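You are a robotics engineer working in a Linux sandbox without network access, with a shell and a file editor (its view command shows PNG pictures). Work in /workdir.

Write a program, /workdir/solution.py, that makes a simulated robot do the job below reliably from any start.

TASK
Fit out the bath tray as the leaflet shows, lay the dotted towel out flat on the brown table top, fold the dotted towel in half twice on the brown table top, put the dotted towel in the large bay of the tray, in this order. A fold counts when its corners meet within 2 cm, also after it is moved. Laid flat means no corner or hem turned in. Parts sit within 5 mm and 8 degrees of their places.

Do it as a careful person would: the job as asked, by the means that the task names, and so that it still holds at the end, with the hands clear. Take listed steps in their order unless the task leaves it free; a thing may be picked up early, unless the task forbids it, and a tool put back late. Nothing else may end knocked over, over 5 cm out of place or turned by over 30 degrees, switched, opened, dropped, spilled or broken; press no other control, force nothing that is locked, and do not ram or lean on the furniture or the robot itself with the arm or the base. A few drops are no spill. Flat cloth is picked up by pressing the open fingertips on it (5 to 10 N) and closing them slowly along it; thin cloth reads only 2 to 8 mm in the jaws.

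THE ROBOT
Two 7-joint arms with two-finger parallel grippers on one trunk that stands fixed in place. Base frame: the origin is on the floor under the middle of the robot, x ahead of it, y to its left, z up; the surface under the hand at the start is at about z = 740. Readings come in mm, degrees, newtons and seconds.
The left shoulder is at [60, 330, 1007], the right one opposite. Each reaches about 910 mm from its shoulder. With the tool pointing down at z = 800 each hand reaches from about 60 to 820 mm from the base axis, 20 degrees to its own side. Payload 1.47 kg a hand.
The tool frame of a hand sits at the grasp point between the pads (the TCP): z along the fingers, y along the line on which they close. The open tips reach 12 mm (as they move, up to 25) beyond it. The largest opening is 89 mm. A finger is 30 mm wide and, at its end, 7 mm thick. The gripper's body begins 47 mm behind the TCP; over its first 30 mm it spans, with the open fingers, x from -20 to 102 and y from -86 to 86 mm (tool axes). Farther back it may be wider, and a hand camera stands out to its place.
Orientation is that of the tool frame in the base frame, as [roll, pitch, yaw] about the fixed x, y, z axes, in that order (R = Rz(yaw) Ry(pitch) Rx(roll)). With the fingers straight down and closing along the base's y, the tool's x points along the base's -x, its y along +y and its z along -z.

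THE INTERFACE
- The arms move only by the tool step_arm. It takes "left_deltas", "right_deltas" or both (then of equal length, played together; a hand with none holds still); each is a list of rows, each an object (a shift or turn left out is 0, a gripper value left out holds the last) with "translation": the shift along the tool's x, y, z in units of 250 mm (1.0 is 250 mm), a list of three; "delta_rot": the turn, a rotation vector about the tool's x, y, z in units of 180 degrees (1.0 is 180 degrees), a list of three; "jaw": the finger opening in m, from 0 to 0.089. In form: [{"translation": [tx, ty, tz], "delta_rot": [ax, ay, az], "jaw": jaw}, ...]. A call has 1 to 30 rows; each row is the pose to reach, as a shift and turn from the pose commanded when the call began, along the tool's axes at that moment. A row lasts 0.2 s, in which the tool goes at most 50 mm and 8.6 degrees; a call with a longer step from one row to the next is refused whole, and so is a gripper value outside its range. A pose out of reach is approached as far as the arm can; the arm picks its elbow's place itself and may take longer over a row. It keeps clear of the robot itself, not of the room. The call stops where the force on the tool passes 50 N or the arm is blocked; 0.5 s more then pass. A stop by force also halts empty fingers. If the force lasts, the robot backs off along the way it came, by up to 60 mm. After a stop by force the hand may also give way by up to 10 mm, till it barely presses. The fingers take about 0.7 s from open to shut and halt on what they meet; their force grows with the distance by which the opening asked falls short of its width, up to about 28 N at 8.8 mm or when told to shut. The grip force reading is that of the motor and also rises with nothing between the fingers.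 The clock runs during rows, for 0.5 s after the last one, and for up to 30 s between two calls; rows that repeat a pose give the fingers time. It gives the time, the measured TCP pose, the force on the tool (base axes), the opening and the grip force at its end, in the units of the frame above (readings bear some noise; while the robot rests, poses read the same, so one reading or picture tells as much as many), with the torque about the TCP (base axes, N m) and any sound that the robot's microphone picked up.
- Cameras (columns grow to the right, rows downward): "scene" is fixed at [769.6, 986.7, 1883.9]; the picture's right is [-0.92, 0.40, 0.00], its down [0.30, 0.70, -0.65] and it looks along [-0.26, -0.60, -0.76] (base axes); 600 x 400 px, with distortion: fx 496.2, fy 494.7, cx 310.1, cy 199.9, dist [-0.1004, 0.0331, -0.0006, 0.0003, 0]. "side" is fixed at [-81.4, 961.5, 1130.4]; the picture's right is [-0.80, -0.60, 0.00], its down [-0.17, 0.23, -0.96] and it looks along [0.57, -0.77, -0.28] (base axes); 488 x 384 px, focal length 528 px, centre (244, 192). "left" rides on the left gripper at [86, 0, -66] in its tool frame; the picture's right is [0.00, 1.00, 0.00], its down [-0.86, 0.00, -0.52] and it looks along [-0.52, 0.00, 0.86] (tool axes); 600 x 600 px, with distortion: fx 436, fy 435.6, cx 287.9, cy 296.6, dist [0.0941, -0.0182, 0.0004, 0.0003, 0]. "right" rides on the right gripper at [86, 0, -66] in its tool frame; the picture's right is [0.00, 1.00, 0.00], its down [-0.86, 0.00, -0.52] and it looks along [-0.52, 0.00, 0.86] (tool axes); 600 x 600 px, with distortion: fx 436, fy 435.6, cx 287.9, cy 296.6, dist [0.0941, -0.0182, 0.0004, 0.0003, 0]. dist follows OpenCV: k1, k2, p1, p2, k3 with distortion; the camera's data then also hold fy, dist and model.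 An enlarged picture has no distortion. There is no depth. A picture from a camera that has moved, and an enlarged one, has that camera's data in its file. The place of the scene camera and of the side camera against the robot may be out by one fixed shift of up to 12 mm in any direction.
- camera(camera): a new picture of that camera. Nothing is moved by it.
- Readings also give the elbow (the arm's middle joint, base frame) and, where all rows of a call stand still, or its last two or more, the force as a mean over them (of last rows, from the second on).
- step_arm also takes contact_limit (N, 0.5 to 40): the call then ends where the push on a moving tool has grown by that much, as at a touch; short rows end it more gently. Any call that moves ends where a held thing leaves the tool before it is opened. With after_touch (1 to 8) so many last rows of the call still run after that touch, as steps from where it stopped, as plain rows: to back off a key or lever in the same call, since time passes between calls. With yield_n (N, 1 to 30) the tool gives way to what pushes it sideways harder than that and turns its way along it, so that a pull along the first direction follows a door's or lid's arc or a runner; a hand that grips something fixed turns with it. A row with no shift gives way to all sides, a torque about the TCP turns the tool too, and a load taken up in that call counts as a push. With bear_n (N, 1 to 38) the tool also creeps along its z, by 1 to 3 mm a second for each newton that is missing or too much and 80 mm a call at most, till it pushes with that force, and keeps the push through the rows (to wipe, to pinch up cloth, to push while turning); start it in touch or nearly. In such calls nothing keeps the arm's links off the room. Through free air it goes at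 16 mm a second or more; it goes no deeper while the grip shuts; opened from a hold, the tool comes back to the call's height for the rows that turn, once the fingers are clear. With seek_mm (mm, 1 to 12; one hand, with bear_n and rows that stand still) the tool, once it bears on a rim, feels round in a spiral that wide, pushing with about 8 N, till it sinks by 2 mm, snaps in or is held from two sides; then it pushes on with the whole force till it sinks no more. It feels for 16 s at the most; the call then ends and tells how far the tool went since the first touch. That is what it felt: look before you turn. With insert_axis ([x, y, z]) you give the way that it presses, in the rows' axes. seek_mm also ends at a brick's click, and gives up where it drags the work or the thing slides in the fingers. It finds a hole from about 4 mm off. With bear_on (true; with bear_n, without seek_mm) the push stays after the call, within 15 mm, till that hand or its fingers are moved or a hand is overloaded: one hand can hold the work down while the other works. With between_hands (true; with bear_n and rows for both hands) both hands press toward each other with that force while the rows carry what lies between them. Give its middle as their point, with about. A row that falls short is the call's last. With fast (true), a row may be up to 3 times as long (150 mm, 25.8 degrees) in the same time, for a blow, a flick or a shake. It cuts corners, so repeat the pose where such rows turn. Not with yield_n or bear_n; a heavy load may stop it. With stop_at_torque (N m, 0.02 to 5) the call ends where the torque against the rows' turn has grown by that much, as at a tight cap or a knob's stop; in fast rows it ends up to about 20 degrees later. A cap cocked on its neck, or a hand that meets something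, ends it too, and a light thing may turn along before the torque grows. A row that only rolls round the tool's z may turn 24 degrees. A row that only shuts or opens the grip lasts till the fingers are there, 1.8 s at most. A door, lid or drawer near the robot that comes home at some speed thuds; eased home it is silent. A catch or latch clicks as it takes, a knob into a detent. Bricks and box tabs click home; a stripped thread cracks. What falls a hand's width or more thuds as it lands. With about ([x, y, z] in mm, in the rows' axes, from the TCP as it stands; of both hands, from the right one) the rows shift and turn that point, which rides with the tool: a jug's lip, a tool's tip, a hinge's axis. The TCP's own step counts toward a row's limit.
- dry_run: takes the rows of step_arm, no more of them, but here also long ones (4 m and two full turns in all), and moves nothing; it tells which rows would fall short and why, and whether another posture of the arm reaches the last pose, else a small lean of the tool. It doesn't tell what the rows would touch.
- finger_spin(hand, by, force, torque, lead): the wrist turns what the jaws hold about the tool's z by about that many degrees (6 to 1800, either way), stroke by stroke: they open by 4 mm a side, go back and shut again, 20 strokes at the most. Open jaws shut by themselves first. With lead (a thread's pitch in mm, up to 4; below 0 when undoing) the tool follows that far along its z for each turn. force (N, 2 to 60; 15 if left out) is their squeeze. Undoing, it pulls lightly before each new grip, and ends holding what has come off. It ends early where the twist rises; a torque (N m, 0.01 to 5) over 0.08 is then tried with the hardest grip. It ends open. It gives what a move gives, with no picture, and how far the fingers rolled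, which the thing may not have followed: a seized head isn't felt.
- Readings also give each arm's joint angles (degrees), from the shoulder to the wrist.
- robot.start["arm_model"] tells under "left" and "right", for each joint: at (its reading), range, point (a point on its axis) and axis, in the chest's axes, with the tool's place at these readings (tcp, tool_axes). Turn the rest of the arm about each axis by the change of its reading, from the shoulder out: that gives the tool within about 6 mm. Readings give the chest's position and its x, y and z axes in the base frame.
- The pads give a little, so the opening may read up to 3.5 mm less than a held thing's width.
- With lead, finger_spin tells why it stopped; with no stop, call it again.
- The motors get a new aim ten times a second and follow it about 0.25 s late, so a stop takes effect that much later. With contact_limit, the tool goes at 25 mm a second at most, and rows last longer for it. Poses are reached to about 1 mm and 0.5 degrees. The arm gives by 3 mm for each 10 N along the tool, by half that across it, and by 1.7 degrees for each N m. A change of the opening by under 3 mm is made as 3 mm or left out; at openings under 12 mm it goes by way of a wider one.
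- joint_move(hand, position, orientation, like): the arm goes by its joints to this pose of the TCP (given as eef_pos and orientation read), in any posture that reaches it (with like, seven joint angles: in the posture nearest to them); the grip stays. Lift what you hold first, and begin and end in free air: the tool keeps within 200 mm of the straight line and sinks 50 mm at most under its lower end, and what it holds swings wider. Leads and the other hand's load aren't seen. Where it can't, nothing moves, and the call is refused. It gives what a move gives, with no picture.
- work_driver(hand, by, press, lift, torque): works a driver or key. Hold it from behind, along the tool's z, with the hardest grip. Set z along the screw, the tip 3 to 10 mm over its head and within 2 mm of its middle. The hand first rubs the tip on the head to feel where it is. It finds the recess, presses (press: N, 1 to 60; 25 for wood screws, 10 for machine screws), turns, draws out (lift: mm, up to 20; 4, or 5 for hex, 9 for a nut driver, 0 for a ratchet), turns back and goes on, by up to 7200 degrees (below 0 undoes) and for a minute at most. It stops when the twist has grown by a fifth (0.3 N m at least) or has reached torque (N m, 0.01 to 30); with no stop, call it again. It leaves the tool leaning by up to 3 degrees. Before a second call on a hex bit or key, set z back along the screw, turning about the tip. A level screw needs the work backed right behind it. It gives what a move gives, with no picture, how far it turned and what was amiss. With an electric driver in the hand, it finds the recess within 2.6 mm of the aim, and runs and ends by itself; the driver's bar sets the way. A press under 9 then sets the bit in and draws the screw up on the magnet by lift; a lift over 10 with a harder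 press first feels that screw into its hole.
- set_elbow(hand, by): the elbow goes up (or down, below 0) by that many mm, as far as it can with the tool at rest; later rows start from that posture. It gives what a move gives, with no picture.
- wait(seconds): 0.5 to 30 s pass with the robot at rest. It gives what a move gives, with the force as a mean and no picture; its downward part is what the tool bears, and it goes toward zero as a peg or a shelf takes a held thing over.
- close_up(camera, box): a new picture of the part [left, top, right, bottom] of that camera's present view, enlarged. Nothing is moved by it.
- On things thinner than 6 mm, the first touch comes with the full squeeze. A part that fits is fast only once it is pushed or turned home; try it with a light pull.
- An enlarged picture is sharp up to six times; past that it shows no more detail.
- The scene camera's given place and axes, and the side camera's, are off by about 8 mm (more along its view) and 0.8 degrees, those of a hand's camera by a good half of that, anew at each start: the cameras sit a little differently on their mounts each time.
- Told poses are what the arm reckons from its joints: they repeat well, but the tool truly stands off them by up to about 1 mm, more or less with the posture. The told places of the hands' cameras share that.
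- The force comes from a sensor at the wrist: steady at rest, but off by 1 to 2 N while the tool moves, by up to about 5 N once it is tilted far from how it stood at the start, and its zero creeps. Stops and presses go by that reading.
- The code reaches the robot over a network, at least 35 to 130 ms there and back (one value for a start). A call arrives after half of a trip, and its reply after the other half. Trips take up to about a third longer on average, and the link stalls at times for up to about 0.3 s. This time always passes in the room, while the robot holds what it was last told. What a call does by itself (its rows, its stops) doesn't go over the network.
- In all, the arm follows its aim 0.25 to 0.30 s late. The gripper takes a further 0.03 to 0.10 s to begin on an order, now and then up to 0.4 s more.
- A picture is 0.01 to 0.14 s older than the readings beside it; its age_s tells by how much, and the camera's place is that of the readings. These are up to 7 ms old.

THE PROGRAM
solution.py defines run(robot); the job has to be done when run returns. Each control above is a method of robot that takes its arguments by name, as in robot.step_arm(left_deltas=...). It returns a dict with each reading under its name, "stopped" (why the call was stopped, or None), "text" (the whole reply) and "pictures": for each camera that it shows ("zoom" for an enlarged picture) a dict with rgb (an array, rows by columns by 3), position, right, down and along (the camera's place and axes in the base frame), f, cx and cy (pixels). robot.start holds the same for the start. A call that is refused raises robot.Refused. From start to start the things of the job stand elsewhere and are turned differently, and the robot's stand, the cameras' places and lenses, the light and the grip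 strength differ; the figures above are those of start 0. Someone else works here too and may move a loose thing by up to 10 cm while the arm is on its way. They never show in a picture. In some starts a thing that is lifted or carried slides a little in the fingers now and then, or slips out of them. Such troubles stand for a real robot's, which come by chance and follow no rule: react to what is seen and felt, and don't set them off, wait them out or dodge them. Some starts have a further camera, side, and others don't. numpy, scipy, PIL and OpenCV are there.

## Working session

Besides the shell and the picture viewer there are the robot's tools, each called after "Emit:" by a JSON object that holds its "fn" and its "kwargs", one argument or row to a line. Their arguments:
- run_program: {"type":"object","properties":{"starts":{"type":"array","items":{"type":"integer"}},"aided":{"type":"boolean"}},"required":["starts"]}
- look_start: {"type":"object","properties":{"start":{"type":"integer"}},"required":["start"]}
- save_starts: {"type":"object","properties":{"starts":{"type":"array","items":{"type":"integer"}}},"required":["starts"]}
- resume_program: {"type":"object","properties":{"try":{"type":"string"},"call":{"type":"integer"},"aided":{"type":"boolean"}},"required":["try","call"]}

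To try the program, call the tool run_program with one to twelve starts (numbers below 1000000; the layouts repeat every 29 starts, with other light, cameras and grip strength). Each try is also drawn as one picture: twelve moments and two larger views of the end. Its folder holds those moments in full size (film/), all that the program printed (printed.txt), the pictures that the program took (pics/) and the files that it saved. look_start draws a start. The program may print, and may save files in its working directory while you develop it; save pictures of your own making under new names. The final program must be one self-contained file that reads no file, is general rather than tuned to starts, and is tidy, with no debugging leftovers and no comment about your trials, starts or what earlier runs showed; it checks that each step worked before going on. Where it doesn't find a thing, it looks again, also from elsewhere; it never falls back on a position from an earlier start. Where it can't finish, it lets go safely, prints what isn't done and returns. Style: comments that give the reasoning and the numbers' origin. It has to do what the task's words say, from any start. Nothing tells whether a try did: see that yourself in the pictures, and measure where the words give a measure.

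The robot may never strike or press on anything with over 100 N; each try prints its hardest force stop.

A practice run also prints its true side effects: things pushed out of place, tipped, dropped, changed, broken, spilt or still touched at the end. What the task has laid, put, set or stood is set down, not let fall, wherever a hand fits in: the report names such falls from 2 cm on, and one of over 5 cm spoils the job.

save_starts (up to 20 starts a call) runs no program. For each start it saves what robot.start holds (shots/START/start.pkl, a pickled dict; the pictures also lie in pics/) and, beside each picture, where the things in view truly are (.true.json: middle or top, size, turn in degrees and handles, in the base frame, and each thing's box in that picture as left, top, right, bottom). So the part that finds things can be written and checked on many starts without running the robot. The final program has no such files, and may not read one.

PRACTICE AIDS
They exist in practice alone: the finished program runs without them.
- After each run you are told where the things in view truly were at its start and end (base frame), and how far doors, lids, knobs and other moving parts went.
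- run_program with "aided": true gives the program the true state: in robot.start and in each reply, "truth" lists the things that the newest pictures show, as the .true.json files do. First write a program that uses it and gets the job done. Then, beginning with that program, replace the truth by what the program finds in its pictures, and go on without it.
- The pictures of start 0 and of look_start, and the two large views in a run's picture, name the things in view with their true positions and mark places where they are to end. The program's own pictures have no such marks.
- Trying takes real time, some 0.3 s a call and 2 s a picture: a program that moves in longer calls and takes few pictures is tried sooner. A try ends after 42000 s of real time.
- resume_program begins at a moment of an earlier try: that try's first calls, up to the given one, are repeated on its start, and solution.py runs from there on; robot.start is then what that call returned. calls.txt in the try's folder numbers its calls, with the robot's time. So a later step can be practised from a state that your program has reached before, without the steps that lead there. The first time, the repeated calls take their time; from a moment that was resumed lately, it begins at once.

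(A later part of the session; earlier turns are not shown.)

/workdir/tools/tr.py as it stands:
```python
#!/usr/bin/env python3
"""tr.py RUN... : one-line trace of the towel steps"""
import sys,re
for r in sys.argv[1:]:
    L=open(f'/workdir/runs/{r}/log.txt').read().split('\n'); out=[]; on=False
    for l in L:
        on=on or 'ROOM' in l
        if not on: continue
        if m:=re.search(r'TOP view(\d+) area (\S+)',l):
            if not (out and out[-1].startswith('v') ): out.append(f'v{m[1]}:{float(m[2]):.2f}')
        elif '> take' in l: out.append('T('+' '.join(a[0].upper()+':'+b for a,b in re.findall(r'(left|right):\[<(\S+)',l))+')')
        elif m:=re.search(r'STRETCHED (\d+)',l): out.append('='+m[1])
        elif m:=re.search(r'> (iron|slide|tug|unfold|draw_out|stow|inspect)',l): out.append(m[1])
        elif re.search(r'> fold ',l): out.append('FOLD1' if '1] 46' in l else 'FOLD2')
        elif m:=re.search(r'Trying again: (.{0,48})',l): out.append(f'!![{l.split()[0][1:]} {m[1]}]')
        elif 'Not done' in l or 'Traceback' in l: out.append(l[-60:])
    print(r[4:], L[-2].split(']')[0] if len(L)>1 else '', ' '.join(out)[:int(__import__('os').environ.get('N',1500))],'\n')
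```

View /tmp/v/a.png

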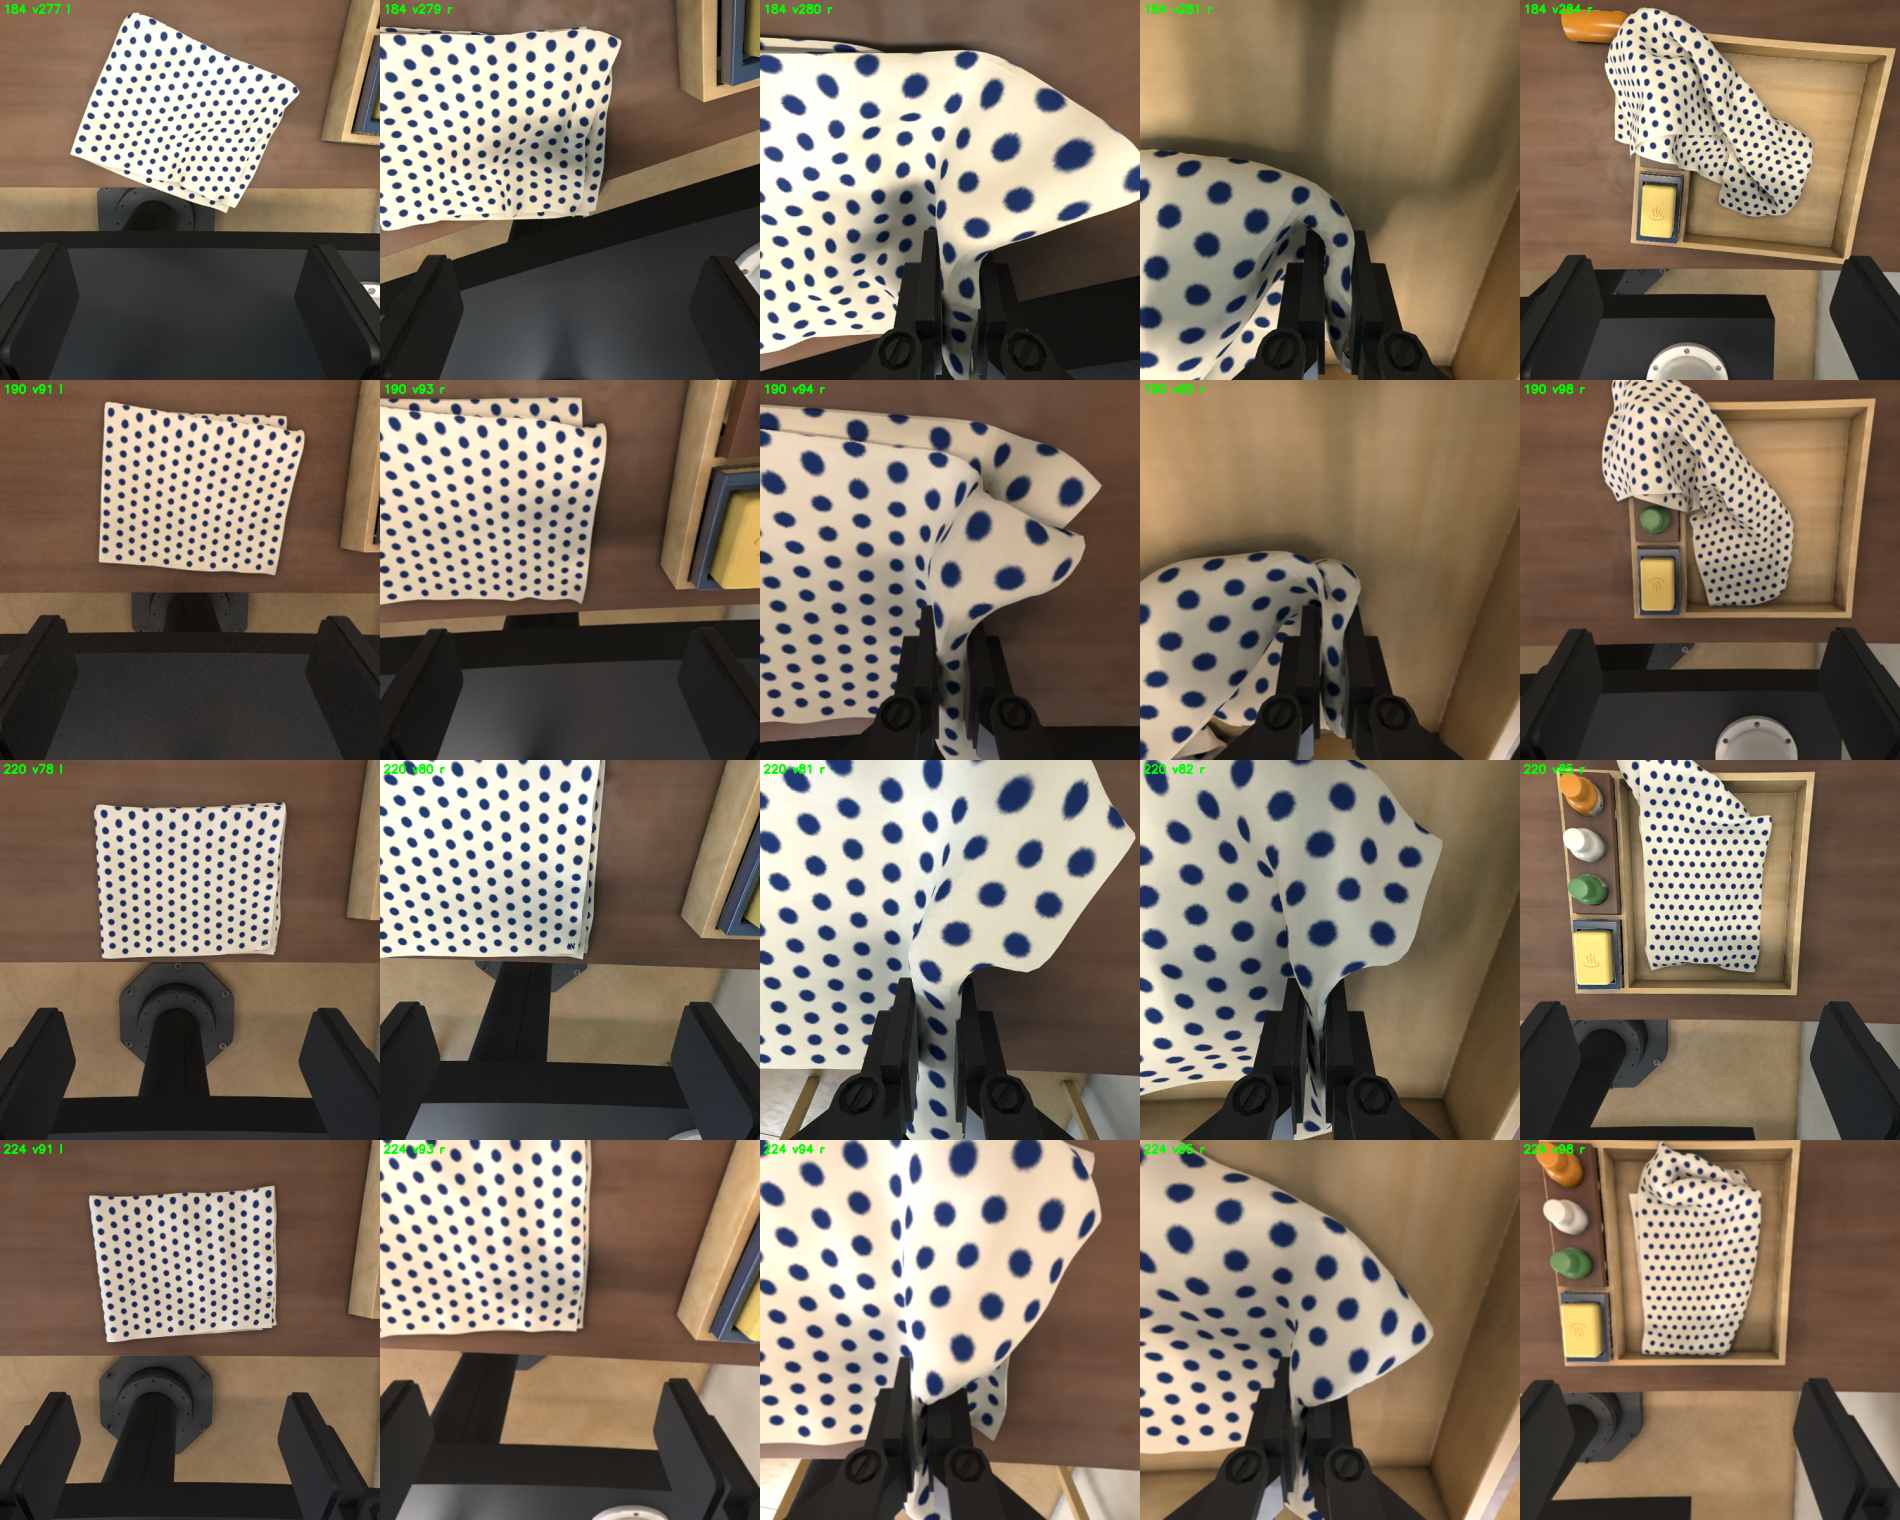

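```bash
cd /workdir; for x in 184:1039 190:508 220:408 224:503 207:383 200:480 198:490 184:1245 204:478 224:774; do r=${x%:*}; n=${x#*:}; echo "== $x"; awk -v n=$n '{k=substr($1,2)+0} k>=n+2 && k<=n+9' runs/036_start$r/log.txt | grep -E "\. step|close_on" | sed 's/^\[[^]]*\] *//; s/ q\[.*//; s/\. step_ //' | cut -c1-110 | tail -7| head -7; done
```

```text
== 184:1039
> close_on right:[<pt 282,-192 a68 s1.00 f1.0>,1] 70
r3 [291.4,-168.4,784.4,-201.9,0.0,0.1] F[0.0,0.3,0.3] w69.5 g0
r7 [291.9,-168.3,761.9,-201.9,0.1,0.3] F[-0.1,0.4,1.8] w69.9 g0
r1 [291.7,-169.8,766.7,-202.3,0.9,1.8] F[-0.2,0.4,0.0] w69.5 g0
r3 [291.5,-169.5,760.9,-202.3,0.9,1.8] F[0.1,0.4,1.9] w69.9 g0
r16 [304.9,-138.8,767.1,-202.1,2.6,5.9] F[-0.4,-1.0,7.1] w10.7 g26
r2 [308.7,-125.1,785.4,-202.0,-0.6,-0.2] F[-0.3,0.4,0.5] w10.5 g24
== 190:508
> close_on right:[<pt 349,-93 a86 s1.00 f1.0>,1] 70
r3 [351.1,-68.4,784.4,-183.5,-0.3,-0.3] F[0.0,0.4,-0.3] w69.9 g0
r7 [350.8,-67.7,762.0,-183.5,0.1,0.4] F[-0.3,0.4,1.7] w69.9 g1
r1 [349.9,-69.0,766.2,-184.0,0.4,1.9] F[-0.3,0.1,-0.3] w69.9 g0
r3 [351.5,-67.6,760.8,-183.5,0.0,2.2] F[-0.5,-0.6,1.6] w69.9 g0
r16 [353.1,-36.6,767.4,-184.1,0.8,6.3] F[0.0,-2.6,8.5] w10.5 g27
r2 [352.5,-20.2,785.6,-183.5,-0.3,0.1] F[-0.2,0.2,-0.5] w9.7 g25
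== 220:408
> close_on right:[<pt 464,-126 a92 s1.00 f1.0>,1] 70
r3 [462.4,-99.9,784.6,-177.9,-0.1,0.2] F[1.2,-0.2,0.6] w69.5 g0
r7 [463.5,-101.4,761.9,-178.2,-0.1,-0.0] F[0.6,-0.7,1.5] w69.8 g0
r1 [462.6,-102.3,766.4,-178.3,0.1,2.1] F[0.7,-0.4,0.7] w69.5 g0
r3 [462.8,-100.4,760.1,-178.1,0.1,2.3] F[0.9,-1.1,1.9] w69.8 g0
r16 [463.0,-69.1,767.0,-178.4,-0.3,5.8] F[1.1,-2.6,6.2] w14.0 g28
r2 [460.6,-52.9,786.2,-178.1,-0.2,-0.3] F[1.1,-0.8,0.4] w13.3 g25
== 224:503
> close_on right:[<pt 484,-215 a94 s1.00 f1.0>,1] 70
r3 [483.0,-189.8,785.4,-176.5,-0.0,0.2] F[-0.4,0.0,0.4] w70.0 g0
r7 [483.0,-189.2,762.3,-176.0,0.1,0.2] F[-0.9,-0.6,2.3] w70.0 g0
r1 [482.3,-190.9,767.1,-176.6,0.1,2.2] F[-0.6,0.0,0.1] w70.0 g0
r3 [481.7,-189.7,760.7,-176.6,-0.3,2.7] F[-0.8,-0.6,1.5] w70.0 g0
r16 [482.7,-158.8,768.0,-176.2,-0.2,7.0] F[-0.7,-2.1,5.8] w6.8 g18
r2 [477.7,-142.4,785.4,-176.6,-0.4,-0.0] F[-0.2,-0.1,0.0] w5.2 g28
== 207:383
> close_on right:[<pt 408,-169 a69 s1.00 f1.0>,1] 70
r3 [417.1,-145.1,784.2,-200.7,-0.2,0.1] F[0.2,-0.1,0.5] w69.7 g0
r7 [417.3,-145.2,762.2,-200.7,0.0,0.3] F[-0.6,-0.5,2.4] w69.7 g0
r1 [415.6,-146.4,766.9,-200.7,0.9,2.1] F[0.2,-0.1,0.1] w69.7 g0
r3 [416.3,-146.4,760.9,-200.7,0.9,2.2] F[0.0,-0.7,2.0] w69.7 g0
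r16 [428.8,-115.9,767.4,-200.5,2.6,6.8] F[-0.9,-2.2,6.9] w7.1 g21
r2 [431.9,-101.0,785.6,-200.5,0.1,0.1] F[0.2,-0.3,0.2] w4.8 g28
== 200:480
> close_on right:[<pt 348,-125 a88 s1.00 f1.0>,1] 70
r3 [347.6,-100.4,784.7,-182.3,-0.3,0.1] F[-0.3,-1.0,0.4] w69.6 g0
r7 [349.6,-100.8,762.7,-182.4,0.1,-0.0] F[-0.2,-1.2,2.4] w69.6 g1
r1 [349.0,-100.7,766.7,-182.4,-0.2,3.0] F[-0.2,-1.2,0.4] w69.6 g0
r3 [349.0,-101.2,760.9,-182.4,0.3,2.8] F[-0.4,-1.0,1.9] w69.6 g0
r16 [351.9,-68.6,767.7,-182.5,0.4,8.0] F[-0.1,-3.2,5.9] w8.1 g25
r2 [350.0,-52.7,785.6,-182.8,-0.4,0.2] F[0.1,-1.4,0.3] w7.5 g23
== 198:490
> close_on right:[<pt 423,-136 a80 s1.00 f1.0>,1] 70
r3 [427.3,-112.4,784.4,-190.0,-0.3,-0.0] F[-0.7,-0.2,0.1] w69.9 g0
r7 [427.6,-111.8,761.8,-190.1,0.1,0.4] F[-1.2,-0.2,2.7] w69.9 g0
r1 [426.6,-110.6,766.7,-190.1,0.3,1.7] F[-0.3,0.1,-0.2] w69.9 g0
r3 [426.9,-111.1,760.6,-190.1,0.4,2.5] F[-0.3,-0.1,2.0] w69.9 g0
r16 [434.1,-80.7,767.4,-190.4,1.3,6.4] F[-1.1,-2.4,7.6] w8.4 g19
r2 [435.2,-64.4,785.6,-190.2,0.1,-0.2] F[-0.5,-0.1,0.0] w8.1 g18
== 184:1245
> close_on right:[<pt 338,-180 a89 s1.00 f1.0>,1] 70
r3 [338.7,-154.2,784.5,-180.7,-0.2,0.0] F[-1.3,0.6,0.3] w69.9 g0
r7 [339.3,-155.1,762.0,-181.2,-0.1,0.2] F[-0.5,-0.2,2.3] w69.9 g0
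r1 [337.9,-156.6,766.8,-180.7,0.0,2.3] F[-0.6,0.4,0.5] w69.9 g0
r3 [340.0,-155.4,760.3,-181.1,0.0,2.4] F[-1.5,-0.4,2.8] w69.9 g1
r16 [340.0,-123.3,767.3,-180.9,0.5,6.7] F[-0.3,-1.8,6.6] w6.7 g13
r2 [337.7,-107.9,785.3,-181.0,-0.2,0.0] F[-0.8,-0.1,0.4] w6.3 g11
== 204:478
> close_on right:[<pt 412,-105 a73 s1.00 f1.0>,1] 70
r3 [418.2,-81.2,783.9,-197.0,0.2,-0.1] F[-0.6,-0.6,-0.4] w69.6 g0
r7 [420.1,-80.6,762.0,-197.0,-0.1,0.4] F[-0.7,-1.0,1.3] w69.6 g0
r1 [418.8,-82.9,766.7,-197.7,0.6,1.6] F[-0.5,-0.2,-0.1] w69.6 g0
r3 [418.6,-81.8,760.9,-197.1,0.7,2.4] F[-0.6,-0.8,1.9] w69.6 g0
r16 [430.5,-50.3,768.0,-197.7,1.8,5.4] F[-1.2,-2.7,8.0] w10.4 g26
r2 [432.0,-36.0,784.6,-197.2,-0.3,-0.0] F[-0.4,-0.4,-0.3] w6.1 g21
== 224:774
> close_on right:[<pt 420,-254 a78 s1.00 f1.0>,1] 70
r3 [426.8,-229.4,785.0,-192.3,-0.1,-0.1] F[0.0,-0.2,0.6] w69.6 g0
r7 [426.0,-229.5,762.6,-192.3,0.0,0.0] F[-0.4,-0.3,1.9] w69.6 g0
r1 [424.4,-231.3,767.4,-192.3,0.5,2.7] F[-0.3,-0.2,0.7] w69.6 g0
r3 [426.2,-230.3,760.9,-192.3,0.7,2.9] F[-0.6,-0.2,1.4] w69.6 g0
r16 [432.5,-199.8,767.3,-192.5,1.8,7.3] F[-0.7,-2.0,6.8] w7.6 g24
r2 [434.3,-182.7,785.5,-192.1,-0.2,0.2] F[-0.5,-0.4,0.7] w6.8 g21
```

```bash
cd /workdir; cat src/a_rig.py
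```

```text
"""Fit out the bath tray, lay the dotted towel flat, fold it twice and stow it in the tray.

Everything is found with the two hand cameras: the fixed cameras stand anywhere in the room
and are often hidden by the arms. Lengths are in mm, angles in degrees, forces in N, and
places are in the base frame unless a comment says otherwise.
"""
import contextlib
import itertools

import cv2
import numpy as np
from scipy.optimize import least_squares
from scipy.spatial import cKDTree
from scipy.spatial.transform import Rotation

TABLE = 740.0                       # height of the table top, from the robot's description
SIDE = {'left': 1, 'right': -1}     # sign of y on each arm's own side
OTHER = {'left': 'right', 'right': 'left'}
UP = np.array([0.0, 0.0, 1.0])
OPEN = 89.0                         # the largest finger opening


class Trouble(Exception):
    """A step did not work; the caller looks again and tries anew."""


# A picture that shows nothing of use can also upset the arithmetic of a fit.
TROUBLES = (Trouble, ValueError, cv2.error)


# ---------------------------------------------------------------------------------------------
# Geometry
# ---------------------------------------------------------------------------------------------

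def norm(vector):
    return np.linalg.norm(vector, axis=-1)


def unit(vector):
    vector = np.asarray(vector, float)
    return vector / (norm(vector)[..., None] + 1e-12)


def angle_of(vector):
    return np.degrees(np.arctan2(vector[1], vector[0]))


def toward(angle):
    """The level unit vector(s) at this angle from the base's x."""
    return np.stack([np.cos(np.radians(angle)), np.sin(np.radians(angle))], -1)


def wrap(angle, period=360):
    return (angle + period / 2) % period - period / 2


def turn(vector):
    """Rotation matrix for a rotation vector in degrees."""
    return cv2.Rodrigues(np.radians(np.asarray(vector, float)))[0]


def at_height(xy, z):
    """Level point(s), or the x and y of 3-D ones, put at height z."""
    xy = np.asarray(xy, float)[..., :2]
    return np.concatenate([xy, np.broadcast_to(z, xy.shape[:-1])[..., None]], -1)


def grid(*axes):
    return np.stack(np.meshgrid(*axes, indexing='ij'), -1).reshape(-1, len(axes)).astype(float)


# ---------------------------------------------------------------------------------------------
# The arms
#
# A pose is [x, y, z, heading, lean x, lean y]. The heading is the direction of the tool's -x
# (the way the hand camera looks) with the fingers down; the lean then tips the fingers toward
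# the base's x and y. Headings are not wrapped: they follow the last joint through its range.
# ---------------------------------------------------------------------------------------------

def tool_axes(pose):
    return turn([pose[5], -pose[4], 0]) @ turn(UP * pose[3]) @ np.diag([-1.0, 1.0, -1.0])


def pose_from(place, axes, near):
    """The pose with these tool axes whose heading is within half a turn of `near`."""
    lean = unit(axes[:2, 2]) * np.degrees(np.arccos(np.clip(-axes[2, 2], -1, 1)))
    heading = angle_of(-turn([-lean[1], lean[0], 0]) @ axes[:, 0])
    return np.array([*place, near + wrap(heading - near), *lean])


def shifted(pose, shift):
    return np.array([*(np.asarray(pose[:3]) + shift), *pose[3:]])


def lifted_to(pose, z):
    return np.array([pose[0], pose[1], z, *pose[3:]])


def tip_length(opening):
    """How far the tips reach past the TCP: they swing on 55 mm links, from 12 (open) to 25."""
    return np.sqrt(55 ** 2 - (opening / 2 - 9) ** 2) - 30


def shoulder(hand):
    return np.array([60.0, SIDE[hand] * 330.0, 1007.0])


def wrist_roll(hand, pose):
    """About the last joint's angle; it is 0 with the camera on the side away from the shoulder."""
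    return SIDE[hand] * (pose[3] - angle_of(pose[:3] - shoulder(hand))) - 180


def in_range(hand, pose):
    """The same pose, with the heading that lies within the last joint's one turn."""
    pose = np.array(pose, float)
    roll = wrist_roll(hand, pose)
    pose[3] += SIDE[hand] * (wrap(roll) - roll)
    return pose


def spare_reach(hand, pose):
    """How much farther the arm could stretch.

    From arm_model: the wrist's centre lies 247 behind the TCP and 76 to the shoulder's side of
    the tool's axis, and upper arm and forearm are 649 long together.
    """
    along = tool_axes(pose)[:, 2]
    back = shoulder(hand) - (pose[:3] - 247 * along)
    return 649 - norm(back - 76 * unit(back - along * (back @ along)))


def reachable(hand, pose):
    """Neither stretched out nor folded up, and 10 degrees short of the last joint's stops."""
    return 5 < spare_reach(hand, pose) < 505 and abs(wrist_roll(hand, pose)) < 165


class Arms:
    """Moves the hands through poses and keeps the latest readings."""

    def __init__(self, robot):
        self.robot = robot
        self.readings = robot.start

    def call(self, control, **arguments):
        try:
            reply = getattr(self.robot, control)(**arguments)
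        except self.robot.Refused as refusal:
            raise Trouble(f'{control} was refused: {refusal}') from refusal
        if 'left_eef_pos' in reply:
            self.readings = reply
        return reply

    def place(self, hand):
        return np.array(self.readings[hand + '_eef_pos'])

    def axes(self, hand):
        angles = self.readings[hand + '_orientation']
        return Rotation.from_euler('xyz', angles, degrees=True).as_matrix()

    def opening(self, hand):
        return self.readings[hand + '_gripper_width']

    def force(self, hand):
        return np.array(self.readings[hand + '_contact_force'])

    def pose(self, hand):
        roll = self.readings[hand + '_joint angles'][6]
        near = angle_of(self.place(hand) - shoulder(hand)) + SIDE[hand] * (180 + roll)
        return pose_from(self.place(hand), self.axes(hand), near)

    def row(self, hand, pose, opening):
        axes = self.axes(hand)
        spin = Rotation.from_matrix(axes.T @ tool_axes(pose)).as_rotvec() / np.pi
        row = {'translation': ((pose[:3] - self.place(hand)) @ axes / 250).tolist(),
               'delta_rot': spin.tolist()}
        if opening is not None:
            row['jaw'] = float(opening) / 1000
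        return row

    def play(self, paths, openings, **options):
        """Run one pose a row, 30 rows a call; gives the reason if the robot stopped early."""
        for first in range(0, len(openings), 30):
            part = slice(first, first + 30)
            rows = {hand + '_deltas': [self.row(hand, *aim)
                                       for aim in zip(path[part], openings[part])]
                    for hand, path in paths.items()}
            stopped = self.call('step_arm', **rows, **options)['stopped']
            if stopped:
                return stopped
        return None

    def glide(self, ways, step=45.0, opening=None, **options):
        """Move each hand in straight lines through its poses, the hands keeping in step.

        A row may go 50 mm and 8.6 degrees; the rest is room for the gap between the measured
        and the commanded pose.
        """
        ways = {hand: np.vstack([self.pose(hand), way]) for hand, way in ways.items()}
        legs = np.diff(list(ways.values()), axis=1)
        counts = np.maximum(norm(legs[..., :3]) / step,
                            (abs(legs[..., 3]) + norm(legs[..., 4:])) / 7.7).max(0)
        marks = np.concatenate([[0], np.cumsum(np.floor(counts) + 1)])
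        ticks = np.arange(1, marks[-1] + 1)
        paths = {hand: np.stack([np.interp(ticks, marks, column) for column in way.T], 1)
                 for hand, way in ways.items()}
        return self.play(paths, [opening] * len(ticks), **options)

    def move(self, ways, **options):
        """Glide, and insist on arriving."""
        stopped = self.glide(ways, **options)
        if stopped:
            raise Trouble(f'the move was stopped: {stopped}')
        for hand, way in ways.items():
            if norm(np.atleast_2d(way)[-1, :3] - self.place(hand)) > 12:
                raise Trouble(f'the {hand} hand fell short')

    def by_joints(self, hand, pose):
        """Go to a pose, or stay at it, with the elbow upright over the shoulder."""
        angles = Rotation.from_matrix(tool_axes(pose)).as_euler('xyz', degrees=True)
        bearing = -SIDE[hand] * angle_of(pose[:3] - shoulder(hand))
        self.call('joint_move', hand=hand, position=pose[:3].tolist(), orientation=angles.tolist(),
                  like=[float(bearing), -20, 0, 110, 0, 70, float(wrist_roll(hand, pose))])

    def mind_elbow(self, hand):
        """As the hand turns, its elbow drifts sideways and down, toward whatever stands there."""
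        aside = toward(angle_of(self.place(hand) - shoulder(hand)) + 90)
        if abs((self.readings[hand + '_elbow'] - shoulder(hand))[:2] @ aside) > 120:
            with contextlib.suppress(Trouble):
                self.call('set_elbow', hand=hand, by=300)

    def grip(self, opening, *hands):
        self.call('step_arm', **{hand + '_deltas': [{'jaw': opening / 1000}] for hand in hands})
```

```bash
cd /workdir
cat src/b_models.py
```

```text
# ---------------------------------------------------------------------------------------------
# The rigid things
#
# Each shape has its origin at its middle, x along its length and z up. Sizes were measured in
# pictures. A tint is log(red / green), log(blue / green) and the least log(green), all taken
# against the table's, which cancels a camera's colour cast.
# ---------------------------------------------------------------------------------------------

WHITE = (-0.20, 0.12, 0.25)

# The ways in which a part may come to rest, as its axes.
UPRIGHT, ON_END, ON_SIDE, UPSIDE_DOWN = map(turn, ([0, 0, 0], [0, 90, 0], [90, 0, 0], [180, 0, 0]))


def line(start, end, spacing=4.0):
    """Edge samples [x, y, z, direction] along a straight edge, clear of its ends."""
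    start, end = np.array(start, float), np.array(end, float)
    count = max(int(norm(end - start) / spacing), 1)
    share = (np.arange(count)[:, None] + 1) / (count + 1)
    return np.hstack([start + share * (end - start), np.tile(unit(end - start), (count, 1))])


def rectangle(x0, x1, y0, y1, z, spacing=4.0):
    ring = [(x0, y0, z), (x1, y0, z), (x1, y1, z), (x0, y1, z)]
    return np.vstack([line(ring[k - 1], ring[k], spacing) for k in range(4)])


def circle(x, z, radius):
    angles = np.arange(0, 360, 15)
    return np.hstack([at_height(radius * toward(angles) + [x, 0], z),
                      at_height(toward(angles + 90), 0)])


def block_edges(block):
    (x0, y0, z0), (x1, y1, z1) = block
    posts = [line((x, y, z0), (x, y, z1)) for x in (x0, x1) for y in (y0, y1)]
    return np.vstack([rectangle(x0, x1, y0, y1, z0), rectangle(x0, x1, y0, y1, z1), *posts])


class Solid:
    """A shape made of square blocks, each given by its lowest and highest corner."""

    def __init__(self, name, size, tint, edges, blocks=(), rests=(), period=180):
        self.name, self.size, self.tint = name, np.array(size, float), tint
        self.rests = (UPRIGHT, *rests)
        self.edges, self.blocks, self.period = np.vstack(edges), np.array(blocks, float), period
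        self.skin = grid(*[np.linspace(-s / 2, s / 2, int(s / 10) + 2) for s in size])
        self.skin = self.skin[(abs(self.skin) > self.size / 2 - 0.1).any(1)]

    def edges_from(self, eye):
        """The edge samples that no block hides from this eye point."""
        points = self.edges[:, :3]
        free = np.ones(len(points), bool)
        for low, high in self.blocks:
            walls = (np.array([low + 0.2, high - 0.2])[:, None] - points) / (eye - points + 1e-9)
            free &= walls.max(0).min(1) < np.maximum(walls.min(0).max(1), 0)
        return self.edges[free]


def bridge(name, length, plate, leg, rounding, tint, marks):
    """A plate 52 wide on two end legs, 50 high in all; a rounded edge shows farther in."""
    end, side, under = length / 2 - rounding, 26 - rounding / 2, 25 - plate
    blocks = [((-end, -side, under), (end, side, 25)),
              ((-end, -side, -25), (leg - end, side, under)),
              ((end - leg, -side, -25), (end, side, under))]
    return Solid(name, (length, 52, 50), tint, [*map(block_edges, blocks), *marks], blocks,
                 (ON_END, ON_SIDE, UPSIDE_DOWN))


class Bottle:
    """A round body with a sloping shoulder and a narrower cap."""
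    size = np.array([32.0, 32.0, 90.0])
    period = 0
    rests = (UPRIGHT, ON_END, UPSIDE_DOWN)
    blocks = ()
    profile = ((-45, 16), (21, 16), (31, 10.5), (45, 10.5))     # height and radius

    def __init__(self, name, tint):
        self.name, self.tint = name, tint
        heights = np.linspace(-45, 45, 12)
        radii = np.interp(heights, *zip(*self.profile))
        self.skin = np.vstack([circle(0, z, radius)[::2, :3] for z, radius in zip(heights, radii)])

    def edges_from(self, eye):
        """The outline as seen from this eye point, and the rim of the end that faces it."""
        foot, shoulder_top, neck, top = self.profile
        edges = []
        for (z0, radius), (z1, _) in ((foot, shoulder_top), (neck, top)):
            graze = np.degrees(np.arccos(min(radius / (norm(eye[:2]) + 1e-9), 1)))
            if graze > 40:
                for side in radius * toward(angle_of(eye) + np.array([-graze, graze])):
                    edges.append(line((*side, z0), (*side, z1)))
        for z, radius in (foot, top):
            rim = circle(0, z, radius)
            edges.append(rim if eye[2] / z > 1 else rim[rim[:, :2] @ eye[:2] > radius ** 2])
        return np.vstack(edges)


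HOLE_PITCH = 48.4
STAND = bridge('bottle stand', 149, 12, 8, 0, None,
               [circle(k * HOLE_PITCH, z, 16.8) for k in (-1, 0, 1) for z in (13, 25)])
DISH = bridge('soap dish', 87, 14, 7, 1.2, (-0.40, 0.42, -1.5),
              [rectangle(-33.1, 33.1, -20.6, 20.6, 25)])
SOAP_BLOCK = ((-31.2, -18.7, -12), (31.2, 18.7, 12))    # a little small, for its rounded edges
SOAP = Solid('soap', (63, 38, 26), (-0.10, -0.35, 0.2), [block_edges(SOAP_BLOCK)], [SOAP_BLOCK],
             (ON_END, ON_SIDE))
GREEN = Bottle('green bottle', (-0.52, -0.19, -0.7))
PLAIN = Bottle('white bottle', WHITE)
ORANGE = Bottle('orange bottle', (0.18, -0.62, -0.4))

# The bays as x0, x1, y0, y1 in the tray's axes.
LONG_BAY, SMALL_BAY = (-28.3, 122.5, 81, 135), (-122.5, -34.3, 81, 135)
LARGE_BAY = (-122.5, 122.5, -135, 75)
TRAY = Solid('tray', (261, 286, 42), (-0.05, -0.08, -0.1),
             [rectangle(*bay, 21, 6) for bay in
              ((-130.5, 130.5, -143, 143), LONG_BAY, SMALL_BAY, LARGE_BAY)], period=360)
BAY_FLOOR, BAY_SIZE = np.array([0, -30, -15.0]), np.array([245, 210])   # of the large bay
TRAY_WALLS = ([grid((x, x + 8), (-143, 143), (-21, 21)) for x in (-130.5, 122.5)]
              + [grid((-130.5, 130.5), (y, y + 8), (-21, 21)) for y in (-143, 74, 135)])
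TRAY.skin = TRAY.skin[(abs(TRAY.skin - BAY_FLOOR)[:, :2] > BAY_SIZE / 2 - 4).any(1)]


class Thing:
    """A shape at a place, `sunk` so deep in a seat; `score` is how well a picture bore it out."""

    def __init__(self, shape, centre, axes, sunk=0.0):
        self.shape, self.centre, self.axes = shape, np.array(centre, float), axes
        self.sunk, self.score = sunk, -1.0

    @classmethod
    def on_table(cls, shape, xy, axes):
        return cls(shape, at_height(xy, TABLE + abs(axes[2]) @ shape.size / 2), axes)

    @property
    def yaw(self):
        return angle_of(self.axes[:, 0])

    @property
    def is_upright(self):
        return self.axes[2, 2] > 0.9

    @property
    def period(self):
        """The turn about the vertical after which it looks the same; 0 if it always does."""
        return self.shape.period if abs(self.axes[2, 2]) > 0.9 else 360

    @property
    def skin(self):
        return self.world(self.shape.skin)

    def world(self, points):
        return self.centre + np.asarray(points) @ self.axes.T

    def local(self, points):
        return (points - self.centre) @ self.axes

    def moved(self, shift, spin=(0, 0, 0)):
        return Thing(self.shape, self.centre + shift, turn(spin) @ self.axes, self.sunk)

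    def riding(self, before, after):
        """Where this is once what it sits in has gone from one place to another."""
        return Thing(self.shape, after.world(before.local(self.centre)),
                     after.axes @ before.axes.T @ self.axes, self.sunk)
```

```bash
cd /workdir; cat src/e_cell.py
```

```text
# ---------------------------------------------------------------------------------------------
# What stands where, and how to move and look among it
# ---------------------------------------------------------------------------------------------

PARTS = (SOAP, DISH, GREEN, ORANGE, PLAIN, STAND)   # easiest first: each one found is masked out
CHEST = grid([135], range(-330, 331, 30), range(950, 1071, 30))  # its front, between the shoulders

# Camera places and forward leans from which the hands see the table, well above the leaflet.
LOOKOUTS = {'left': [((520, 330, 1220), 20), ((420, 480, 1180), 20), ((740, 420, 1200), 26),
                     ((700, 160, 1200), 26)],
            'right': [((520, -330, 1220), 20), ((720, -200, 1200), 32)]}
MORE_LOOKOUTS = {'left': [((560, 560, 1150), 20), ((430, 120, 1150), 20), ((760, 300, 1120), 42)],
                 'right': [((500, -60, 1150), 20), ((620, -440, 1150), 26)]}


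def camera_pose(hand, eye, heading, lean):
    """The pose that puts the hand's camera at `eye`."""
    pose = np.array([*eye, heading, *lean], float)
    return in_range(hand, shifted(pose, -tool_axes(pose) @ LENS))


def hand_blocks(opening):
    """Blocks round the fingertips, fingers, knuckles, body, camera and wrist (tool axes)."""
    tip, half = tip_length(opening), opening / 2
    return np.array([[(-15, -half - 12, tip - 40), (15, half + 12, tip)],
                     [(-18, -half - 24, tip - 55), (18, half + 24, tip - 40)],
                     [(-18, -half - 42, -110), (18, half + 42, tip - 55)],
                     [(-25, -55, -110), (40, 55, -47)],
                     [(40, -27, -110), (108, 27, -47)],
                     [(-48, -48, -300), (60, 48, -110)]])


def hand_parts(pose, opening):
    """Points all over each of those blocks."""
    return [pose[:3] + grid(*np.linspace(low, high, 6).T) @ tool_axes(pose).T
            for low, high in hand_blocks(opening)]


def clearance(pose, opening, points, floor=True):
    """The least gap between the hand and these points, or between its body and the table."""
    axes, blocks = tool_axes(pose), hand_blocks(opening)
    local = (points - pose[:3]) @ axes
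    outside = np.maximum(blocks[:, :1] - local, local - blocks[:, 1:])
    lowest = pose[2] + (blocks[1:] * axes[2]).min(1).sum(1).min()
    return min(norm(np.maximum(outside, 0)).min(initial=500), lowest - TABLE * floor)


class Cell(Arms):
    """The robot with its picture of the table."""

    def __init__(self, robot):
        super().__init__(robot)
        self.cameras = {hand: Camera() for hand in SIDE}
        self.things = {}                    # by shape, as last seen
        self.loads = {}                     # by hand: the part it holds, in the tool's axes
        self.lost = {}                      # by shape: where a missing part last was
        self.leaflet = self.walls = np.empty((0, 3))
        self.heap = np.empty((0, 3))        # points over the crumpled towel
        self.table_edge = None

    # Moving ------------------------------------------------------------------------------------

    def obstacles(self, *but):
        skins = [thing.skin for shape, thing in self.things.items() if shape not in but]
        return np.vstack([CHEST, self.leaflet, self.walls, *skins])

    def hand_parts(self, hand):
        return hand_parts(self.pose(hand), self.opening(hand))

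    def load_at(self, hand, pose):
        load, axes = self.loads[hand], tool_axes(pose)
        return Thing(load.shape, pose[:3] + axes @ load.centre, axes @ load.axes)

    def routes(self, hand, start, goal):
        """Ways from one pose to another: straight, then ever higher and farther round.

        With a load, round is better than over: what slips from low down mostly stays standing.
        """
        yield [goal]
        detours = ((0, 0), (-100, 0), (-50, 120), (-200, 0), (-50, 250), (80, 120), (100, 0))
        dislike = 5 if hand in self.loads else 0.5
        ways = sorted(itertools.product(detours, (0, 20, 45, 90, 150)),
                      key=lambda way: norm(way[0]) + dislike * way[1])
        for (ahead, aside), rise in ways:
            height = max(start[2], goal[2]) + rise
            first, last = lifted_to(start, height), lifted_to(goal, height)
            middle = (first[:3] + last[:3]) / 2 + [ahead, SIDE[hand] * aside, 0]
            detour = [np.array([*middle, *end[3:]]) for end in (first, last)] if ahead else []
            yield [shifted((start + goal) / 2, [ahead, SIDE[hand] * aside, rise]), goal]
            yield [first, *detour, last, goal]
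            if detour:
                yield [*detour, goal]

    def travel(self, hand, goal, opening=None):
        """Go through free air, by the first route that keeps the hand and its load clear."""
        self.mind_elbow(hand)
        points = np.vstack([self.obstacles(), *self.hand_parts(OTHER[hand])])
        tree, heap = cKDTree(points), cKDTree(self.heap)
        widest = max(self.opening(hand), opening or 0)

        def gap(pose):
            if not 2 < spare_reach(hand, pose) < 518 or abs(wrist_roll(hand, pose)) > 175:
                return -50.0
            # If need be, the towel may be brushed.
            gaps = [clearance(pose, widest, points), clearance(pose, widest, self.heap) + 2]
            if hand in self.loads:
                load = self.load_at(hand, pose)
                gaps += [tree.query(load.skin)[0].min(), heap.query(load.skin)[0].min() + 2,
                         load.skin[:, 2].min() - TABLE,
                         load.centre[0] - self.table_edge]      # never over the floor
            return min(gaps)

        start = self.pose(hand)
        ends = [(end[:3], max(gap(end) - 2, 1)) for end in (start, goal)]

        def room(pose):
            """The share of the wanted gap; that is 16, but less close to a cramped end."""
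            return gap(pose) / min(16, *(had + norm(pose[:3] - end) / 10 for end, had in ends))

        best = (0, None)
        for route in self.routes(hand, start, goal):
            poses = [pose for a, b in zip([start, *route], route)
                     for pose in np.linspace(a, b, int(abs(b - a).max() / 20) + 2)[1:]]
            shares = list(itertools.takewhile(lambda share: share > best[0], map(room, poses)))
            if len(shares) == len(poses):
                best = (min(shares), route)
            if best[0] >= 1:
                break
        if best[1] is None:
            raise Trouble(f'there is no clear way for the {hand} hand')
        self.move({hand: best[1]}, opening=opening)

    def park(self, hand):
        """Wait out on the arm's own side, out of the other hand's way and sight."""
        tray = self.things[TRAY].centre[1]
        place = at_height((380, tray - 140) if hand == 'right' else
                          (min(self.table_edge + 60, 380), max(tray + 890, 540)), 1020)
        if norm(place - self.place(hand)) > 20:
            roll = np.clip(wrist_roll(hand, self.pose(hand)), -120, 120)
            heading = angle_of(place - shoulder(hand)) + SIDE[hand] * (180 + roll)
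            self.travel(hand, np.array([*place, heading, 0, 0]), OPEN)
            if abs(self.readings[hand + '_joint angles'][2]) > 25:      # the upper arm is twisted
                with contextlib.suppress(Trouble):
                    self.by_joints(hand, self.pose(hand))

    # Looking -----------------------------------------------------------------------------------

    def look(self, hand):
        camera = self.cameras[hand]
        picture = self.call('camera', camera=hand)['pictures'][hand]
        view = View(picture, camera, self.place(hand), self.axes(hand), self.opening(hand))
        if camera.table_tones is None:
            # The upper half of the first view is mostly table, and what lies on it is paler.
            pixels = tones(blur(view.rgb[:300], 2)).reshape(-1, 3)
            camera.table_tones = np.median(pixels[pixels[:, 2] < np.quantile(pixels[:, 2], 0.7)], 0)
        return view

    def look_from(self, hand, eye, lean):
        self.travel(hand, camera_pose(hand, eye, 180, (lean, 0)), OPEN)
        return self.look(hand)

    def scan(self, hand, lookouts):
        self.park(OTHER[hand])
        return [self.look_from(hand, *lookout) for lookout in lookouts[hand]]

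    def look_at(self, hand, point, distance, heading, slant=31):
        """View a point from about this heading, `slant` degrees off the vertical."""
        points = np.vstack([self.obstacles(), self.heap, *self.hand_parts(OTHER[hand])])
        changes = grid(np.arange(-180, 180, 15), (0, -15, 15, -30), (0, 60, 120))
        for spin, tip, farther in sorted(changes, key=lambda change: abs(change) @ [1, 2, 0.5]):
            ahead = toward(heading + spin)
            way = toward(slant + tip)
            eye = point - (distance + farther) * np.array([*ahead * way[1], -way[0]])
            pose = camera_pose(hand, eye, heading + spin, ahead * (slant + tip - 31))
            if reachable(hand, pose) and clearance(pose, OPEN, points) > 20:
                self.travel(hand, pose, OPEN)
                return self.look(hand)
        raise Trouble(f'the {hand} hand cannot get a view of {np.round(point)}')

    def covers(self, shape):
        """What may hide part of this shape from a camera above, or be taken for it."""
        known = self.things.get(shape)
        top = known.skin[:, 2].max() if known else TABLE
        others = [thing.skin for thing in self.things.values() if thing.shape not in (shape, TRAY)]
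        others += [self.things[TRAY].world(wall) for wall in TRAY_WALLS]
        loads = [self.load_at(hand, self.pose(hand)).skin for hand in self.loads]
        pictured = [] if known else [self.leaflet]
        return [skin for skin in others if skin[:, 2].max() > top + 3] + loads + pictured

    def recheck(self, view, shape):
        """Update a thing from this view, as it may have been moved; tells if it was found.

        The tray's many parallel edges also match a little way off, so its place is kept while
        it still fits there.
        """
        known, covers = self.things[shape], self.covers(shape)
        if shape is TRAY:
            thing = confirm(view, known, 2, covers, STILL, 0.3)
            if is_sure(thing, 1.3):
                return True
        else:
            thing = confirm(view, known, 15, covers)
        if not is_sure(thing, 1.6):
            guess, step = known, 2.5 if shape is TRAY else 1.3
            for radius in (130, 40):
                guess = search(view, guess, radius, min(known.period / 2, 45), step, covers)
            guess = confirm(view, guess, 8, covers)
            thing = best_of([thing, guess]) if is_sure(guess) else thing
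        if not is_sure(thing, 0.4 if norm(thing.centre - known.centre) < 4 else 1):
            return False
        for part in list(self.things.values()):
            if shape is TRAY and part.sunk:
                self.things[part.shape] = part.riding(known, thing)
        self.things[shape] = thing
        return True

    def view_tray(self, heading=165):
        """A fresh picture of the narrow bays from end to end, which also updates the tray."""
        self.park('left')
        for distance in (290, 420):
            view = self.look_at('right', self.things[TRAY].world([10, 75, 35]), distance, heading)
            if self.recheck(view, TRAY):
                return view
        raise Trouble('the tray is no longer where it was')

    def matches(self, views, shape, rests):
        """Likely places of a missing part anywhere on the table, the best first."""
        guesses = [Thing.on_table(shape, (self.table_edge + 330, 100), rest) for rest in rests]
        found = [seek(view, guess, np.array([330, 680]), self.covers(shape))
                 for view, guess in itertools.product(views, guesses)]
        return sorted((each for each in found if is_sure(each, 0.7)), key=lambda each: -each.score)

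    def examine(self, shape, place):
        """Look for a missing part near this place; tells if it was found.

        One picture fits several ways of resting, but only the true one fits from all sides.
        """
        hand = 'left' if place[1] > 0 else 'right'
        self.park(OTHER[hand])
        views = self.circle_over(hand, at_height(place, TABLE + 20), 310)
        covers = self.covers(shape)
        in_tray = (abs(self.things[TRAY].local(place)) < TRAY.size / 2)[:2].all()
        on_towel = norm((self.heap - place)[:, :2]).min(initial=99) < 30
        lifts = (0, 6, 14, 24) if on_towel else (0, 6) if in_tray else [0]
        found = []
        for view, rest, lift in itertools.product(views[::2], shape.rests, lifts):
            thing = seek(view, Thing.on_table(shape, place, rest).moved(lift * UP), 120, covers)
            if is_sure(thing, 0.6):
                thing.score = np.mean([confirm(each, thing, 2, covers, STILL).score
                                       for each in views])
                found.append(thing)
        if is_sure(best_of(found), 0.9):
            self.things[shape] = best_of(found)
        return shape in self.things

    def find(self, shape):
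        """Look for a missing part where it last was, then all over the table."""
        def places():
            if shape in self.lost:
                yield self.lost.pop(shape)
            for lookouts in (LOOKOUTS, MORE_LOOKOUTS):
                views = self.scan('right', lookouts) + self.scan('left', lookouts)
                found = self.matches(views, shape, shape.rests)
                for _ in range(3):
                    yield from (each.centre for each in found[:1])
                    found = [each for each in found if norm(each.centre - found[0].centre) > 90]

        for place in places():
            with contextlib.suppress(Trouble):
                if self.examine(shape, place):
                    return
        raise Trouble(f'the {shape.name} was not found')

    def calibrate(self, views, shapes):
        """Find how the camera truly sits on the hand: things stay put while the hand turns.

        Each view is first matched by itself, and at several heights: at a wrong scale, the two
        edges of a wall get mixed up.
        """
        sightings = []
        for view, shape in itertools.product(views, shapes):
            known, covers = self.things[shape], self.covers(shape)
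            if Sighting(view, known, 1).share_in_sight > 0.45:
                thing = best_of(confirm(view, known.moved(rise * UP), 35, covers, FLOATING, 0.45)
                                for rise in ((-14, -7, 0, 7, 14) if shape is TRAY else [0]))
                if is_sure(thing):
                    sightings.append(Sighting(view, thing, 1.2, covers))
        for slack in (10, 2, 0.7, 0.7) if sightings else ():
            things = [self.things[shape] for shape in shapes]
            self.things.update(zip(shapes, adjust(sightings, things, RESTING, view.camera, slack)))
            if slack < 1:
                sightings = [Sighting(each.view, self.things[each.thing.shape], 1.2,
                                      self.covers(each.thing.shape)) for each in sightings]

    def circle_over(self, hand, point, distance):
        """Views of one point from headings that lie far apart."""
        bearing = angle_of(point - shoulder(hand))
        return [self.look_at(hand, point, distance, bearing + SIDE[hand] * (180 + roll))
                for roll in (-140, -70, 10)]

    def straighten(self):
        """Go up to the first lookouts by the joints: elbows up, and the last joints mid-range."""
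        self.glide({hand: lifted_to(self.pose(hand), 1100) for hand in SIDE}, opening=OPEN)
        for hand in sorted(SIDE, key=lambda hand: SIDE[hand] * self.place(hand)[1]):
            eye, lean = LOOKOUTS[hand][0]
            self.by_joints(hand, camera_pose(hand, eye, 180, (lean, 0)))

    def survey(self):
        """Find the tray, the table's edge, the leaflet and the parts, and calibrate the cameras."""
        self.straighten()
        views = {hand: [self.look_from(hand, *lookout) for lookout in LOOKOUTS[hand]]
                 for hand in ('right', 'left')}
        self.find_tray(views['right'])
        tray = self.things[TRAY]
        every = views['left'] + views['right']
        nearest = tray.skin[:, 0].min()
        self.table_edge = find_table_edge(every, nearest - 20) or nearest
        # The room's walls may stand just behind the 690 deep table and not far right of the tray.
        back, side, heights = self.table_edge + 700, tray.centre[1] - 370, range(740, 1400, 40)
        self.walls = np.vstack([grid([back], np.arange(side, 800, 40), heights),
                                grid(np.arange(100, back, 40), [side], heights)])
        self.find_leaflet(every)
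        for shape in PARTS:
            part = best_of(self.matches(views['left'], shape, [UPRIGHT]))
            if is_sure(part):
                self.things[shape] = part
        self.note_heap(every)

        parts = [shape for shape in PARTS if shape in self.things]
        if parts:
            handy = min((self.things[shape].centre for shape in parts),
                        key=lambda centre: norm(centre[:2] - (480, 330)))
            self.calibrate(views['left'] + self.circle_over('left', handy, 290), parts)
        self.park('left')
        close = self.circle_over('right', tray.world([0, 80, 21]), 215)
        self.calibrate(views['right'] + close, [TRAY])
        self.find_leaflet(every)
        self.note_heap(every)
        for shape in PARTS:
            if shape not in self.things:
                with contextlib.suppress(Trouble):
                    self.find(shape)

    def find_tray(self, views):
        more = (self.look_from('right', *lookout) for lookout in MORE_LOOKOUTS['right'])
        for view in itertools.chain(views, more):
            tray = search(view, Thing.on_table(TRAY, view.eye, UPRIGHT), 240, 180, 3)
            self.things[TRAY] = confirm(view, tray, 12)
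            if is_sure(confirm(view, tray, 12, freedom=FLOATING)):
                return
        raise Trouble('the tray was not found')

    def find_leaflet(self, views):
        low, high = np.array([self.table_edge, -600]), np.array([self.table_edge + 690, 600])
        more = ([self.look_from(hand, *lookout) for lookout in MORE_LOOKOUTS[hand]]
                for hand in SIDE)
        for extra in itertools.chain([[]], more):
            views += extra
            leaflet = find_leaflet(views, low, high, [self.things[TRAY].skin])
            if leaflet is not None:
                self.leaflet = leaflet
                return
        raise Trouble('the leaflet was not found')

    def note_heap(self, views):
        """Mark where the crumpled towel lies: it rises to some 70 mm in its middle."""
        votes = 0
        for view in views:
            plan = Plan(view, (self.table_edge, -600), (1000, 600), TABLE + 15, 1.5, [self.leaflet])
            votes = votes + plan.seen * (dotted_ground(plan) - 0.45)
        count, labels, stats, _ = cv2.connectedComponentsWithStats((votes > 0).astype(np.uint8))
        if count > 1:
            towel = labels == 1 + stats[1:, cv2.CC_STAT_AREA].argmax()
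            towel = cv2.morphologyEx(towel.astype(np.uint8), cv2.MORPH_CLOSE, disc(14))
            depth = cv2.distanceTransform(cv2.dilate(towel, disc(3)), cv2.DIST_L2, 3)[::7, ::7]
            heights = TABLE + np.minimum(10 + 1.5 * plan.step * depth, 70)
            self.heap = at_height(plan.xy[::7, ::7], heights)[depth > 0]
```

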